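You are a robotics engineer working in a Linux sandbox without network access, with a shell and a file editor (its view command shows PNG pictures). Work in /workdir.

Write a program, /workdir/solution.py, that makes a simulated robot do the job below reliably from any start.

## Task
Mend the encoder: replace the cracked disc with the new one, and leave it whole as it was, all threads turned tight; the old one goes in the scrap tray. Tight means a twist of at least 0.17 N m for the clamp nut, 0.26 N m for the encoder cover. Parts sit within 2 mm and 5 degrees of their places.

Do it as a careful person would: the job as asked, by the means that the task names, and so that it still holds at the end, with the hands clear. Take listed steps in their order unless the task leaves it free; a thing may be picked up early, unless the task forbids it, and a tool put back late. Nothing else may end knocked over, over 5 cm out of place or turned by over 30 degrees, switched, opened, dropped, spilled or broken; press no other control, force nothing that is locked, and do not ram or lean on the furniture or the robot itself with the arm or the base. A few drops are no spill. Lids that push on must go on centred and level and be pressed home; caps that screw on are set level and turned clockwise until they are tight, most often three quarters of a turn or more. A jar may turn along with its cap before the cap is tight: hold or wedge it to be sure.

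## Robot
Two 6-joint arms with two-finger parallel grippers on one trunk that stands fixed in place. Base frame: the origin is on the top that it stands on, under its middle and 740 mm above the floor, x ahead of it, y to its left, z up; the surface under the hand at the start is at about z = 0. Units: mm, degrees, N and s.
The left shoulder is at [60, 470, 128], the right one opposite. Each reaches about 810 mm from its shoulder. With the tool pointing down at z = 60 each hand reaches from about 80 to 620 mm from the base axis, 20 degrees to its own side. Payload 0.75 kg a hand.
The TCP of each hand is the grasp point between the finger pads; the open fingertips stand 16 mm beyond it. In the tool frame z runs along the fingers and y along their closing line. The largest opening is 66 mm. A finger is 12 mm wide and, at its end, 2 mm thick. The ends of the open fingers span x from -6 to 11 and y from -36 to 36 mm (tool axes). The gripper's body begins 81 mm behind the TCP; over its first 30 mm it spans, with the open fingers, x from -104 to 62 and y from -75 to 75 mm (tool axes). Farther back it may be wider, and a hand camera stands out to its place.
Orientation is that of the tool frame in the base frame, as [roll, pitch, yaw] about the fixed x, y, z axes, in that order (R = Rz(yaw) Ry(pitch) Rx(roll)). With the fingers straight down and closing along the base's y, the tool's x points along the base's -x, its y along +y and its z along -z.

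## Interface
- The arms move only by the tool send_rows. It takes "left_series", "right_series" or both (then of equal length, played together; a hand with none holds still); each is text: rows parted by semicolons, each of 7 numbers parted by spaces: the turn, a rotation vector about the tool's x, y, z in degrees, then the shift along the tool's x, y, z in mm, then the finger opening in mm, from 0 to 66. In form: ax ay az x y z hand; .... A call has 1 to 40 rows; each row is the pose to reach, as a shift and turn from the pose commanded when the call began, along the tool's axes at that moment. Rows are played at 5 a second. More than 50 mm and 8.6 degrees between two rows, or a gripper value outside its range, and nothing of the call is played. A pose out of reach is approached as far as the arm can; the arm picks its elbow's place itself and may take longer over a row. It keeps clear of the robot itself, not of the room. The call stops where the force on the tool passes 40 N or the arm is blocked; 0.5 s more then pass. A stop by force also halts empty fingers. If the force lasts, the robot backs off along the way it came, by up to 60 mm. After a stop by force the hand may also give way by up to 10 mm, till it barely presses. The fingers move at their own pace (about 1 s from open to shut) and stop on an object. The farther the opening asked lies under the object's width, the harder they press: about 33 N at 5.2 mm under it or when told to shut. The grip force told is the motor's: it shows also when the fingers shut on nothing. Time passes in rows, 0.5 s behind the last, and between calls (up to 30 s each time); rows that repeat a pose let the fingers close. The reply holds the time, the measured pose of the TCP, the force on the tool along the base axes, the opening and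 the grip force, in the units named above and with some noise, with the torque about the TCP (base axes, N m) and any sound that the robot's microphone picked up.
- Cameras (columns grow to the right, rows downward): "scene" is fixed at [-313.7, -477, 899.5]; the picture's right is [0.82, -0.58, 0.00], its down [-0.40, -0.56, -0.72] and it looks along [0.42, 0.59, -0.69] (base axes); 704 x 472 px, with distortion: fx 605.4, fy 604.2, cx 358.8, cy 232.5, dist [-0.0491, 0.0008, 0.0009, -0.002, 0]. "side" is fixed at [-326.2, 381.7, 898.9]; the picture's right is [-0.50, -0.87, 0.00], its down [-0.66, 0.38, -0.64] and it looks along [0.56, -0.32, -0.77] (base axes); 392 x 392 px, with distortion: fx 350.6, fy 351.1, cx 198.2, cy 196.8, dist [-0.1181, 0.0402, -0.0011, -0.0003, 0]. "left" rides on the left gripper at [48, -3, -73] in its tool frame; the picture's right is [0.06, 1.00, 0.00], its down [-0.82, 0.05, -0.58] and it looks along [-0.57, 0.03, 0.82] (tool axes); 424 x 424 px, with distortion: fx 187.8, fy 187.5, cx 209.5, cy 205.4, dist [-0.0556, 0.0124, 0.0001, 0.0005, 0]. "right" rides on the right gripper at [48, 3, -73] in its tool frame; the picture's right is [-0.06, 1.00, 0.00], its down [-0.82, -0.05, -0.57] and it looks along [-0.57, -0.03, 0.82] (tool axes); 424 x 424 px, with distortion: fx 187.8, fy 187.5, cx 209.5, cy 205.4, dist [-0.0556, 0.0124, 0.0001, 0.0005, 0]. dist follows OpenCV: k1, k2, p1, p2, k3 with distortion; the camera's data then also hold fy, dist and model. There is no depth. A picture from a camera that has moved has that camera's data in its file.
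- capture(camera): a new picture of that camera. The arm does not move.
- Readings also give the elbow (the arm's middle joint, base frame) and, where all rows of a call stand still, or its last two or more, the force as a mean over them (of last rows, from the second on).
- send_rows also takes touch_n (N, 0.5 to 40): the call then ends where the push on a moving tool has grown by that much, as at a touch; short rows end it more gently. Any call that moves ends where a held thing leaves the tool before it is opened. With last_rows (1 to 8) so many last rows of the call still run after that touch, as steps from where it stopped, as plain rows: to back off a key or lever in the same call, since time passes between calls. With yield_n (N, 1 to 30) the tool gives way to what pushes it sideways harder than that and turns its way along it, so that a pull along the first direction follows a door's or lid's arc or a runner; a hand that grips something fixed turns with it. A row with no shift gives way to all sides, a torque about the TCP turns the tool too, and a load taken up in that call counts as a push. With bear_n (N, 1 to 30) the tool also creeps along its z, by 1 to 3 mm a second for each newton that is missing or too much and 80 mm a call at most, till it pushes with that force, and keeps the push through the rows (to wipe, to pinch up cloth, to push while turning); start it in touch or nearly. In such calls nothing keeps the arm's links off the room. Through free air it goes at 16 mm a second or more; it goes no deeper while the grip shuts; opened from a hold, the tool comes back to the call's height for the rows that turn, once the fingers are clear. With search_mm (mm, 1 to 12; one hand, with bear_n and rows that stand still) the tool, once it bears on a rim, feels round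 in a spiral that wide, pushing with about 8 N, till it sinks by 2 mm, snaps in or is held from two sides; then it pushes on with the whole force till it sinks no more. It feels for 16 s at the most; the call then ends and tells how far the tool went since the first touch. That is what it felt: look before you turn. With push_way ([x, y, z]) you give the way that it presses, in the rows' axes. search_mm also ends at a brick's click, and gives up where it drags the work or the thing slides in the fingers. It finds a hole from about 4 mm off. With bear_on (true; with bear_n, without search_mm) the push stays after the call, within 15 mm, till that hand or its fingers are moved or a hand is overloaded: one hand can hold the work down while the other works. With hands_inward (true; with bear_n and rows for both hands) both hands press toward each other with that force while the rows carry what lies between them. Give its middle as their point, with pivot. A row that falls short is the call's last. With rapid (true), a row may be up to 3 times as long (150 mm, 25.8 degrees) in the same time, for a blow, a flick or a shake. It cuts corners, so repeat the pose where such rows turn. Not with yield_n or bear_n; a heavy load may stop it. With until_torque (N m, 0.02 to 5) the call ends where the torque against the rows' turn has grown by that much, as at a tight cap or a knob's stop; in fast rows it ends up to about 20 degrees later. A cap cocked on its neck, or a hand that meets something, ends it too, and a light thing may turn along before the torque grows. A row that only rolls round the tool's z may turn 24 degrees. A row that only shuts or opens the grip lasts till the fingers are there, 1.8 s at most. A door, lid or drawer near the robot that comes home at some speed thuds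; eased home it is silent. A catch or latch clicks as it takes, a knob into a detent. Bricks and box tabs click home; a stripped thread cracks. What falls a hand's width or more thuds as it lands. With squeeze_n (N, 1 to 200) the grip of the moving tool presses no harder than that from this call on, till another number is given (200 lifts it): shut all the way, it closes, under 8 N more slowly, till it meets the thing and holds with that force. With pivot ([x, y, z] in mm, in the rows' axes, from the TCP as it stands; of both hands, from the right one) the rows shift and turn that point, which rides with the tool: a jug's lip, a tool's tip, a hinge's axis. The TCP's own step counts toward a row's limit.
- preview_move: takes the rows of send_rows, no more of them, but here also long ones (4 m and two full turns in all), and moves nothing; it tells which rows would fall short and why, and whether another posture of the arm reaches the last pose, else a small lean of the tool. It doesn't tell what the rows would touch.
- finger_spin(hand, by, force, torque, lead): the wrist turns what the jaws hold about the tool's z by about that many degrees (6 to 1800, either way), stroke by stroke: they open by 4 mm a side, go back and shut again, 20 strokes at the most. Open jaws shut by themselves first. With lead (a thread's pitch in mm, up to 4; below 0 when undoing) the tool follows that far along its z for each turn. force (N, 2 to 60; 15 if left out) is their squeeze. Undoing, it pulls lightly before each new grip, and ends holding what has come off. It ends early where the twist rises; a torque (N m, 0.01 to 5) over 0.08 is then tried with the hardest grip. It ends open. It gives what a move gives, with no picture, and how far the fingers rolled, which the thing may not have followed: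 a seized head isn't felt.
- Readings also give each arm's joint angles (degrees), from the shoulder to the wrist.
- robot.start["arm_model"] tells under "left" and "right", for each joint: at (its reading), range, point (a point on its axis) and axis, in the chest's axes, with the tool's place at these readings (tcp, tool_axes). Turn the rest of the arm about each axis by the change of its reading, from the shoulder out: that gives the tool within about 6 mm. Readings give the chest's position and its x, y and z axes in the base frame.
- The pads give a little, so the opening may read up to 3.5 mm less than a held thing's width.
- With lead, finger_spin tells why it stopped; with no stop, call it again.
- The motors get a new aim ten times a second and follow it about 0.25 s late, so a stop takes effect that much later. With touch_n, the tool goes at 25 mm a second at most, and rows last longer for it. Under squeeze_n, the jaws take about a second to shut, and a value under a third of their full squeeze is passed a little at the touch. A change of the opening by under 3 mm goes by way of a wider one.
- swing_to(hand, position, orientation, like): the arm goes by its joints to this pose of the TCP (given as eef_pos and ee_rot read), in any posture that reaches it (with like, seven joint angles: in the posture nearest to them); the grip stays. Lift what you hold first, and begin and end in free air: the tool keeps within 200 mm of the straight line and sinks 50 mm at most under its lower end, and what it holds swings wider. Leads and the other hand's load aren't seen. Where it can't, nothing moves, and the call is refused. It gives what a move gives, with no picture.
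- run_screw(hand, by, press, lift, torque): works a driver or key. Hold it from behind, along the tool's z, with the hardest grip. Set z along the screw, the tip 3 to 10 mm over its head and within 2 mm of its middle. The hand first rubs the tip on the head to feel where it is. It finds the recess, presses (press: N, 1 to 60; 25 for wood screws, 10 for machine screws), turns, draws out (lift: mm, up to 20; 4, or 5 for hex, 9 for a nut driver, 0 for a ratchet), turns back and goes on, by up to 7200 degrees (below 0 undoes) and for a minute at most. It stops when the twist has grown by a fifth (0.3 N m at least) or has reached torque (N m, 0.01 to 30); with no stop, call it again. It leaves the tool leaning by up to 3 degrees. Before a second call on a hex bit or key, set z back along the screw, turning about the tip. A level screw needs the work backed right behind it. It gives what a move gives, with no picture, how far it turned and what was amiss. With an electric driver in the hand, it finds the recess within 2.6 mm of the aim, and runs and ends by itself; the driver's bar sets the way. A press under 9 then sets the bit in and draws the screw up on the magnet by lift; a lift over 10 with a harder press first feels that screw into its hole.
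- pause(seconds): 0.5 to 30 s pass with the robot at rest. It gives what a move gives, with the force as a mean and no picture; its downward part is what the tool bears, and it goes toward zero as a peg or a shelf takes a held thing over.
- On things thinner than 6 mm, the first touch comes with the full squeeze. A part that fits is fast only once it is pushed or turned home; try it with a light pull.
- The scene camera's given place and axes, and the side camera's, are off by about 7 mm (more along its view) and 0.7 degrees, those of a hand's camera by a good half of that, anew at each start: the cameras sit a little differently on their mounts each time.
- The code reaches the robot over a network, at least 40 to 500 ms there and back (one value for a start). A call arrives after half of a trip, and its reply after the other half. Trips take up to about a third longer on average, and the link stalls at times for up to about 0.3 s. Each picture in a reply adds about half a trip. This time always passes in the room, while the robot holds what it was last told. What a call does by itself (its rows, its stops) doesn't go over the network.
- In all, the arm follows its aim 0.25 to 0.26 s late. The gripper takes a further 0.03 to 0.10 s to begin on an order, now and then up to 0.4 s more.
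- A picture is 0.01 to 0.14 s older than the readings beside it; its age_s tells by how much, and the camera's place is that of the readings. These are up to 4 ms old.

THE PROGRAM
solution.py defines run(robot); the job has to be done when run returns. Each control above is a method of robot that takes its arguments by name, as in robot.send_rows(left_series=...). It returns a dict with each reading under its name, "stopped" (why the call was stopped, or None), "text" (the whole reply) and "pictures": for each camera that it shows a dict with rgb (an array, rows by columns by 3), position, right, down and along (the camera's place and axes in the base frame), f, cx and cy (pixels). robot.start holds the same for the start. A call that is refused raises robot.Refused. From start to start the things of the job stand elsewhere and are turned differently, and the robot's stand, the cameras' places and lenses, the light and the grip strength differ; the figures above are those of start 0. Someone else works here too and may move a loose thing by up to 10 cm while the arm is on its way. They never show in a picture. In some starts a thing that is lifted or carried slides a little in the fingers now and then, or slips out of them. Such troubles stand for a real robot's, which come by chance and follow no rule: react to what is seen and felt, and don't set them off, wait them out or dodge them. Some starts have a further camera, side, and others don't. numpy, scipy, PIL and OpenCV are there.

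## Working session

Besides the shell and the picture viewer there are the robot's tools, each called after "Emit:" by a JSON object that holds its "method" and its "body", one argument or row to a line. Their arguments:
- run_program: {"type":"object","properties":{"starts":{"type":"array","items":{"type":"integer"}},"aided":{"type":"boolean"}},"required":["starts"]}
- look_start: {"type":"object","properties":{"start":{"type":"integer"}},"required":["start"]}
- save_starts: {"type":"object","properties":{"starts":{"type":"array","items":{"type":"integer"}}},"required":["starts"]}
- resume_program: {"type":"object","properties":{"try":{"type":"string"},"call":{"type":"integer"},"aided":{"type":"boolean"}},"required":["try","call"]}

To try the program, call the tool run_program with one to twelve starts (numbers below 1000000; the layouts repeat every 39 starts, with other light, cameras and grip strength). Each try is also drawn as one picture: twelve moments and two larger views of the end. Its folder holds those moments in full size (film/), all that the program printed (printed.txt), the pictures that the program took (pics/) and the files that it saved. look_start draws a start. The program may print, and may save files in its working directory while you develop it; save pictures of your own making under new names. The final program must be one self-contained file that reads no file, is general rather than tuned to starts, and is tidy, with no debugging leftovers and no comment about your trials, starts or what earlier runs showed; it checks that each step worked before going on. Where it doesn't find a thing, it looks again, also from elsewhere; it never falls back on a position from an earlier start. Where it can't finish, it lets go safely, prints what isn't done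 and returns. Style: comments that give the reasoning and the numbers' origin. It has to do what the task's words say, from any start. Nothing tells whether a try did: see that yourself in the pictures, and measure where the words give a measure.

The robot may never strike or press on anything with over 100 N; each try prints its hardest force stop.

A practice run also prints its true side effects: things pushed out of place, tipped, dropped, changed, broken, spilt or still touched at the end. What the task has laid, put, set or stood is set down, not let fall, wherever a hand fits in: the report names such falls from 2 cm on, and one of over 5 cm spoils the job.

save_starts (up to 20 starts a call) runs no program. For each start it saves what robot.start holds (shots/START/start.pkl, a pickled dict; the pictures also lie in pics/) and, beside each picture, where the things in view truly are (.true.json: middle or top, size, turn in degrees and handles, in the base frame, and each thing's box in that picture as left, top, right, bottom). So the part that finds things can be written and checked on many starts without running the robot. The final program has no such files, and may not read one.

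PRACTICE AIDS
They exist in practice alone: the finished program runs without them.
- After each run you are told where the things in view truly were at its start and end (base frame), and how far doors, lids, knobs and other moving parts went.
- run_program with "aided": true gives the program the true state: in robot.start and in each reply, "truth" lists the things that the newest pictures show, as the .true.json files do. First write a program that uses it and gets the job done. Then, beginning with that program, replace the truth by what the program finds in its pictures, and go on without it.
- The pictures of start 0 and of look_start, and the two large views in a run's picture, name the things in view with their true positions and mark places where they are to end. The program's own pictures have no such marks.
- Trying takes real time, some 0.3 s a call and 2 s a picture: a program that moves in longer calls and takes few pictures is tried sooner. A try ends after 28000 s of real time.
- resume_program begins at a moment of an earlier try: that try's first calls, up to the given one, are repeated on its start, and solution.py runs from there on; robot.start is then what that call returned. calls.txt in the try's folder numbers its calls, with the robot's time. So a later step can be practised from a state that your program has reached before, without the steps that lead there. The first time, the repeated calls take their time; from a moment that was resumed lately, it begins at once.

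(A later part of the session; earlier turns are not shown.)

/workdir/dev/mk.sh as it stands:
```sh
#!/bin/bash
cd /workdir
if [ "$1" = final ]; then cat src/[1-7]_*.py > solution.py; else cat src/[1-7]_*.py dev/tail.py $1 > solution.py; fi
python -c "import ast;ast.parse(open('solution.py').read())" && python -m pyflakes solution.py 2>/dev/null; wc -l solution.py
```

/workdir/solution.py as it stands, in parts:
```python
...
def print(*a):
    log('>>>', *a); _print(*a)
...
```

Emit:
{"method": "resume_program", "body": {
  "try": "runs/032_start30",
  "call": 143,
  "aided": true
}}

```text
start 30: the program ran to its end; ended at 847 s after 257 calls; force stops 0; side effects: encoder nut on the floor; picture: runs/049_start30/film.png
truly, at the start (base frame, mm): new disc middle [133.0, 244.0, 8.0], turned -52.0 degrees; encoder cover middle [175.0, 140.0, 82.0], turned -90.0 degrees; encoder scrap top [215.0, -90.0, 4.0], turned -90.0 degrees; leaflet middle [383.0, 230.0, 133.0], turned -91.0 degrees; card tray left back ear middle [234.0, -558.0, 2.0], turned to 0.0 degrees (shut 90.0, open 0.0); disc carrier middle [207.0, 288.0, 11.0], turned -111.0 degrees; card tray left inner wall middle [145.0, -488.0, 2.0], turned to 0.0 degrees (shut 90.0, open 0.0); leaflet middle [474.0, -680.0, 133.0], turned -90.0 degrees; card tray left wall top middle [145.0, -520.0, 2.0], turned to 0.0 degrees (shut 90.0, open 0.0); card tray left outer wall middle [145.0, -552.0, 2.0], turned to 0.0 degrees (shut 90.0, open 0.0); card tray back wall middle [236.0, -680.0, 2.0], turned to 0.0 degrees (shut 90.0, open 0.0); card tray middle [145.0, -680.0, 2.0], turned -90.0 degrees; card tray left front ear middle [56.0, -558.0, 2.0], turned to 0.0 degrees (shut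 90.0, open 0.0); blue impeller middle [50.0, -320.0, 23.0], turned -79.0 degrees; red impeller middle [320.0, -770.0, 23.0], turned -90.0 degrees
truly, at the end (base frame, mm): new disc middle [130.0, 257.0, 8.0], turned -63.0 degrees; clamp nut middle [-623.0, 228.0, -727.0], turned 3.0 degrees; encoder cover middle [171.0, 364.0, 34.0], turned 94.0 degrees; cracked disc middle [175.0, 140.0, 76.0], turned -86.0 degrees; encoder scrap top [215.0, -90.0, 4.0], turned -90.0 degrees; leaflet middle [383.0, 230.0, 133.0], turned -91.0 degrees; scrap tray middle [215.0, -90.0, 12.0], turned -90.0 degrees; card tray left back ear middle [234.0, -558.0, 2.0], turned to 0.0 degrees (shut 90.0, open 0.0); card tray left inner wall middle [145.0, -488.0, 2.0], turned to 0.0 degrees (shut 90.0, open 0.0); leaflet middle [474.0, -680.0, 133.0], turned -90.0 degrees; card tray left wall top middle [145.0, -520.0, 2.0], turned to 0.0 degrees (shut 90.0, open 0.0); card tray left outer wall middle [145.0, -552.0, 2.0], turned to 0.0 degrees (shut 90.0, open 0.0); disc carrier middle [207.0, 288.0, 11.0], turned -112.0 degrees; card tray back wall middle [236.0, -680.0, 2.0], turned to 0.0 degrees (shut 90.0, open 0.0); card tray middle [145.0, -680.0, 2.0], turned -90.0 degrees; card tray left front ear middle [56.0, -558.0, 2.0], turned to 0.0 degrees (shut 90.0, open 0.0)
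truly, parts that move: card tray left back ear turns from 90 (shut) to 0 (open) degrees: 0 at the start, 0 to 0 on the way, 0 at the end; card tray left inner wall turns from 90 (shut) to 0 (open) degrees: 0 at the start, 0 to 0 on the way, 0 at the end; card tray left wall top turns from 90 (shut) to 0 (open) degrees: 0 at the start, 0 to 0 on the way, 0 at the end; card tray left outer wall turns from 90 (shut) to 0 (open) degrees: 0 at the start, 0 to 0 on the way, 0 at the end; card tray back wall turns from 90 (shut) to 0 (open) degrees: 0 at the start, 0 to 0 on the way, 0 at the end; card tray left front ear turns from 90 (shut) to 0 (open) degrees: 0 at the start, 0 to 0 on the way, 0 at the end
Mishap: the clamp nut is not to be seen.
Mishap: the clamp nut is not to be seen.
Mishap: the clamp nut is not to be seen.
Mishap: the clamp nut is not to be seen.
Mishap: the clamp nut is not to be seen.
Mishap: the clamp nut is not to be seen.
Mishap: the clamp nut is not to be seen.
Mishap: the clamp nut is not to be seen.
False
calls 256 pics 112 time 847.2 cpu 147
```

Emit:
{"method": "resume_program", "body": {
  "try": "runs/032_start24",
  "call": 117,
  "aided": true
}}

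```text
start 24: the program ran to its end; ended at 610 s after 197 calls; force stops 0; side effects: none; picture: runs/050_start24/film.png
truly, at the start (base frame, mm): new disc middle [54.0, 242.0, 8.0], turned -157.0 degrees; encoder cover middle [175.0, 140.0, 82.0], turned -90.0 degrees; encoder scrap top [215.0, -90.0, 4.0], turned -90.0 degrees; card tray left back ear middle [234.0, -558.0, 2.0], turned to 0.0 degrees (shut 90.0, open 0.0); card tray left inner wall middle [145.0, -488.0, 2.0], turned to 0.0 degrees (shut 90.0, open 0.0); leaflet middle [474.0, -680.0, 133.0], turned -90.0 degrees; card tray left wall top middle [145.0, -520.0, 2.0], turned to 0.0 degrees (shut 90.0, open 0.0); card tray left outer wall middle [145.0, -552.0, 2.0], turned to 0.0 degrees (shut 90.0, open 0.0); card tray back wall middle [236.0, -680.0, 2.0], turned to 0.0 degrees (shut 90.0, open 0.0); disc carrier middle [145.0, 340.0, 11.0], turned -90.0 degrees; card tray middle [145.0, -680.0, 2.0], turned -90.0 degrees; red impeller middle [320.0, -770.0, 23.0], turned -90.0 degrees; leaflet middle [446.0, 131.0, 133.0], turned -86.0 degrees
truly, at the end (base frame, mm): new disc middle [54.0, 242.0, 8.0], turned -157.0 degrees; clamp nut middle [175.0, 140.0, 93.0], turned -90.0 degrees; encoder cover middle [225.0, -14.0, 34.0], turned -163.0 degrees; cracked disc middle [175.0, 140.0, 76.0], turned -90.0 degrees; encoder scrap top [209.0, -127.0, 4.0], turned -95.0 degrees; scrap tray middle [209.0, -127.0, 12.0], turned -95.0 degrees; leaflet middle [452.0, 130.0, 133.0], turned -87.0 degrees; card tray left back ear middle [234.0, -558.0, 2.0], turned to 0.0 degrees (shut 90.0, open 0.0); disc carrier middle [145.0, 340.0, 11.0], turned -90.0 degrees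; card tray left inner wall middle [145.0, -488.0, 2.0], turned to 0.0 degrees (shut 90.0, open 0.0); leaflet middle [474.0, -680.0, 133.0], turned -90.0 degrees; card tray left wall top middle [145.0, -520.0, 2.0], turned to 0.0 degrees (shut 90.0, open 0.0); card tray left outer wall middle [145.0, -552.0, 2.0], turned to 0.0 degrees (shut 90.0, open 0.0); card tray back wall middle [236.0, -680.0, 2.0], turned to 0.0 degrees (shut 90.0, open 0.0); card tray middle [145.0, -680.0, 2.0], turned -90.0 degrees; red impeller middle [320.0, -770.0, 23.0], turned -90.0 degrees
truly, parts that move: card tray left back ear turns from 90 (shut) to 0 (open) degrees: 0 at the start, 0 to 0 on the way, 0 at the end; card tray left inner wall turns from 90 (shut) to 0 (open) degrees: 0 at the start, 0 to 0 on the way, 0 at the end; card tray left wall top turns from 90 (shut) to 0 (open) degrees: 0 at the start, 0 to 0 on the way, 0 at the end; card tray left outer wall turns from 90 (shut) to 0 (open) degrees: 0 at the start, 0 to 0 on the way, 0 at the end; card tray back wall turns from 90 (shut) to 0 (open) degrees: 0 at the start, 0 to 0 on the way, 0 at the end
Mishap: the cover had to be drawn into the open.
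Mishap: the cover had to be drawn into the open.
Mishap: the cover had to be drawn into the open.
Mishap: the cover had to be drawn into the open.
Mishap: the cover had to be drawn into the open.
Mishap: the cover had to be drawn into the open.
Mishap: the cover had to be drawn into the open.
Mishap: the cover had to be drawn into the open.
False
calls 196 pics 21 time 610.3 cpu 101
```

```bash
cd /workdir; echo 049; grep -n "truth clamp" runs/049_start30/log.txt | head -3; sed -n 1,8p runs/049_start30/log.txt | cut -c1-200; echo orig; grep -n "truth clamp\|^c1[2-4][0-9] \|===" runs/032_start30/log.txt | awk -F: '$1>150' | grep -B14 -A3 "call 143)" | cut -c1-170 | head -30; echo 050; grep "===\|truth encoder cover\|truth scrap\|spot" runs/050_start24/log.txt | grep -v "back_off\|fetch\|turn_up\|pick_up" | cut -c1-130 | head -60
```

```text
049
3:   truth clamp nut [-623.0, 228.0, -727.0] tilt 90 yaw 3.0
=== fetch clamp nut (call 0)
   truth new disc [130.0, 257.0, 8.0] tilt 0 yaw -63.0
   truth clamp nut [-623.0, 228.0, -727.0] tilt 90 yaw 3.0
   truth encoder cover [171.0, 364.0, 34.0] tilt 118 yaw 94.0
   truth cracked disc [175.0, 140.0, 76.0] tilt 0 yaw -86.0
   truth disc carrier [207.0, 288.0, 11.0] tilt 0 yaw -112.0
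   truth scrap tray [215.0, -90.0, 12.0] tilt 0 yaw -90.0
c1 t258.3 fetch/open/send n2 [0.000 0.000 0.000 0.000 0.000 0.000 40.000]  [192.8, 209.0, 171.3] q6 -0.4 F [1.8, -4.4, 1.0] Mz 0.05 w 40.0 0.1  
orig
050
   truth encoder cover [302.0, -90.0, 34.0] tilt 118 yaw -53.0
   truth scrap tray [209.0, -127.0, 12.0] tilt 0 yaw -95.0
   spot p1 cover ('0.23', array([ 434.3 , -100.2 ,   54.95]), array([-0., -0., -1.])) [(0.27, 0, array([ 429., -119.])), (0.25, 89
   spot p2 cover False [(0.0, 0, array([261., 261.]))]
   spot p3 cover ('0.24', array([417.73, -93.72,  -1.89]), array([0., 0., 1.])) [(0.27, 117, array([ 331., -152.])), (0.25, 117, a
   spot p4 cover ('0.22', array([-103.41, -107.76,   37.77]), array([ 0.47,  0.88, -0.  ])) [(0.56, 90, array([ 178., -108.])), (0
   spot p5 cover ('0.49', array([288.29, -88.4 ,  36.88]), array([ 0.71, -0.7 , -0.  ])) [(0.59, 90, array([288., -88.])), (0.58, 
   spot p6 cover ('0.60', array([ 312.02, -109.51,   44.73]), array([-0.71,  0.54, -0.46])) [(0.7, 117, array([ 312., -110.])), (0
=== drag cover (call 14)
   truth encoder cover [302.0, -91.0, 34.0] tilt 117 yaw -53.0
   truth encoder cover [303.0, -92.0, 34.0] tilt 116 yaw -53.0
   truth encoder cover [307.0, -74.0, 35.0] tilt 125 yaw -76.0
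   truth encoder cover [302.0, -91.0, 34.0] tilt 118 yaw -51.0
   spot p8 cover ('0.68', array([ 313.35, -110.35,   45.33]), array([-0.72,  0.5 , -0.48])) [(0.78, 118, array([ 313., -110.])), (
=== drag cover (call 38)
   truth encoder cover [303.0, -91.0, 34.0] tilt 118 yaw -51.0
   truth encoder cover [302.0, -91.0, 34.0] tilt 118 yaw -51.0
   truth encoder cover [300.0, -75.0, 34.0] tilt 118 yaw -61.0
   truth encoder cover [300.0, -75.0, 34.0] tilt 118 yaw -60.0
   spot p10 cover ('0.84', array([314.56, -76.02,  45.3 ]), array([-0.88, -0.11, -0.47])) [(0.94, 117, array([315., -76.])), (0.94
=== drag cover (call 60)
   truth encoder cover [299.0, -72.0, 34.0] tilt 118 yaw -61.0
   truth encoder cover [300.0, -73.0, 34.0] tilt 118 yaw -61.0
   truth encoder cover [296.0, -59.0, 34.0] tilt 118 yaw -64.0
   truth encoder cover [295.0, -58.0, 34.0] tilt 118 yaw -64.0
   spot p12 cover ('0.88', array([308.37, -52.  ,  45.62]), array([-0.81, -0.34, -0.47])) [(0.98, 117, array([308., -52.])), (0.98
=== drag cover (call 83)
   truth encoder cover [296.0, -58.0, 34.0] tilt 118 yaw -64.0
   truth encoder cover [289.0, -44.0, 34.0] tilt 117 yaw -64.0
   truth encoder cover [288.0, -43.0, 34.0] tilt 118 yaw -67.0
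   spot p14 cover ('0.89', array([298.58, -33.3 ,  45.7 ]), array([-0.73, -0.5 , -0.46])) [(0.99, 117, array([299., -33.])), (0.98
=== drag cover (call 110)
   truth encoder cover [288.0, -45.0, 34.0] tilt 118 yaw -67.0
   truth encoder cover [288.0, -44.0, 34.0] tilt 118 yaw -67.0
   truth encoder cover [274.0, -29.0, 34.0] tilt 118 yaw -79.0
   spot p16 cover ('0.90', array([278.79, -13.05,  46.08]), array([-0.54, -0.7 , -0.47])) [(1.0, 118, array([279., -13.])), (1.0, 
=== drag cover (call 131)
   truth encoder cover [273.0, -28.0, 34.0] tilt 118 yaw -80.0
   truth encoder cover [274.0, -29.0, 34.0] tilt 118 yaw -79.0
   truth encoder cover [274.0, -29.0, 34.0] tilt 118 yaw -78.0
   truth encoder cover [276.0, -11.0, 39.0] tilt 94 yaw -47.0
   truth encoder cover [257.0, -19.0, 34.0] tilt 118 yaw -127.0
   spot p18 cover ('0.90', array([257.22,   0.37,  46.02]), array([-0.35, -0.81, -0.47])) [(1.0, 118, array([257.,   0.])), (1.0, 
=== drag cover (call 157)
   truth encoder cover [257.0, -18.0, 34.0] tilt 118 yaw -128.0
   truth encoder cover [257.0, -18.0, 34.0] tilt 118 yaw -129.0
   truth encoder cover [258.0, -19.0, 34.0] tilt 118 yaw -125.0
   truth encoder cover [267.0, -4.0, 40.0] tilt 90 yaw 153.0
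   truth encoder cover [217.0, -15.0, 34.0] tilt 118 yaw -162.0
   truth encoder cover [215.0, -15.0, 34.0] tilt 118 yaw -162.0
   spot p20 cover ('0.81', array([197.09,   4.51,  45.88]), array([ 0.25, -0.84, -0.47])) [(0.91, 118, array([197.,   5.])), (0.91
=== drag cover (call 179)
   truth encoder cover [216.0, -15.0, 34.0] tilt 118 yaw -162.0
   truth encoder cover [217.0, -15.0, 34.0] tilt 119 yaw -162.0
   truth encoder cover [217.0, -17.0, 34.0] tilt 120 yaw -162.0
   truth encoder cover [218.0, -17.0, 34.0] tilt 121 yaw -162.0
   truth encoder cover [225.0, -14.0, 34.0] tilt 118 yaw -163.0
```

```bash
cd /workdir; cp -r src dev/src_051; dev/mk.sh final; awk 'length>100' solution.py | wc -l; grep -n "truth\|pickle\|open(\"\|open('" solution.py; python -c "
import importlib.util as u; s=u.spec_from_file_location('s','solution.py'); import sys; m=u.module_from_spec(s); sys.modules['s']=m; s.loader.exec_module(m); print(m.run)"; md5sum solution.py
```

```text
1658 solution.py
0
<function run at 0x7f433e53cc20>
518545d57f2bcb5bcbe229ac1090001e  solution.py
```

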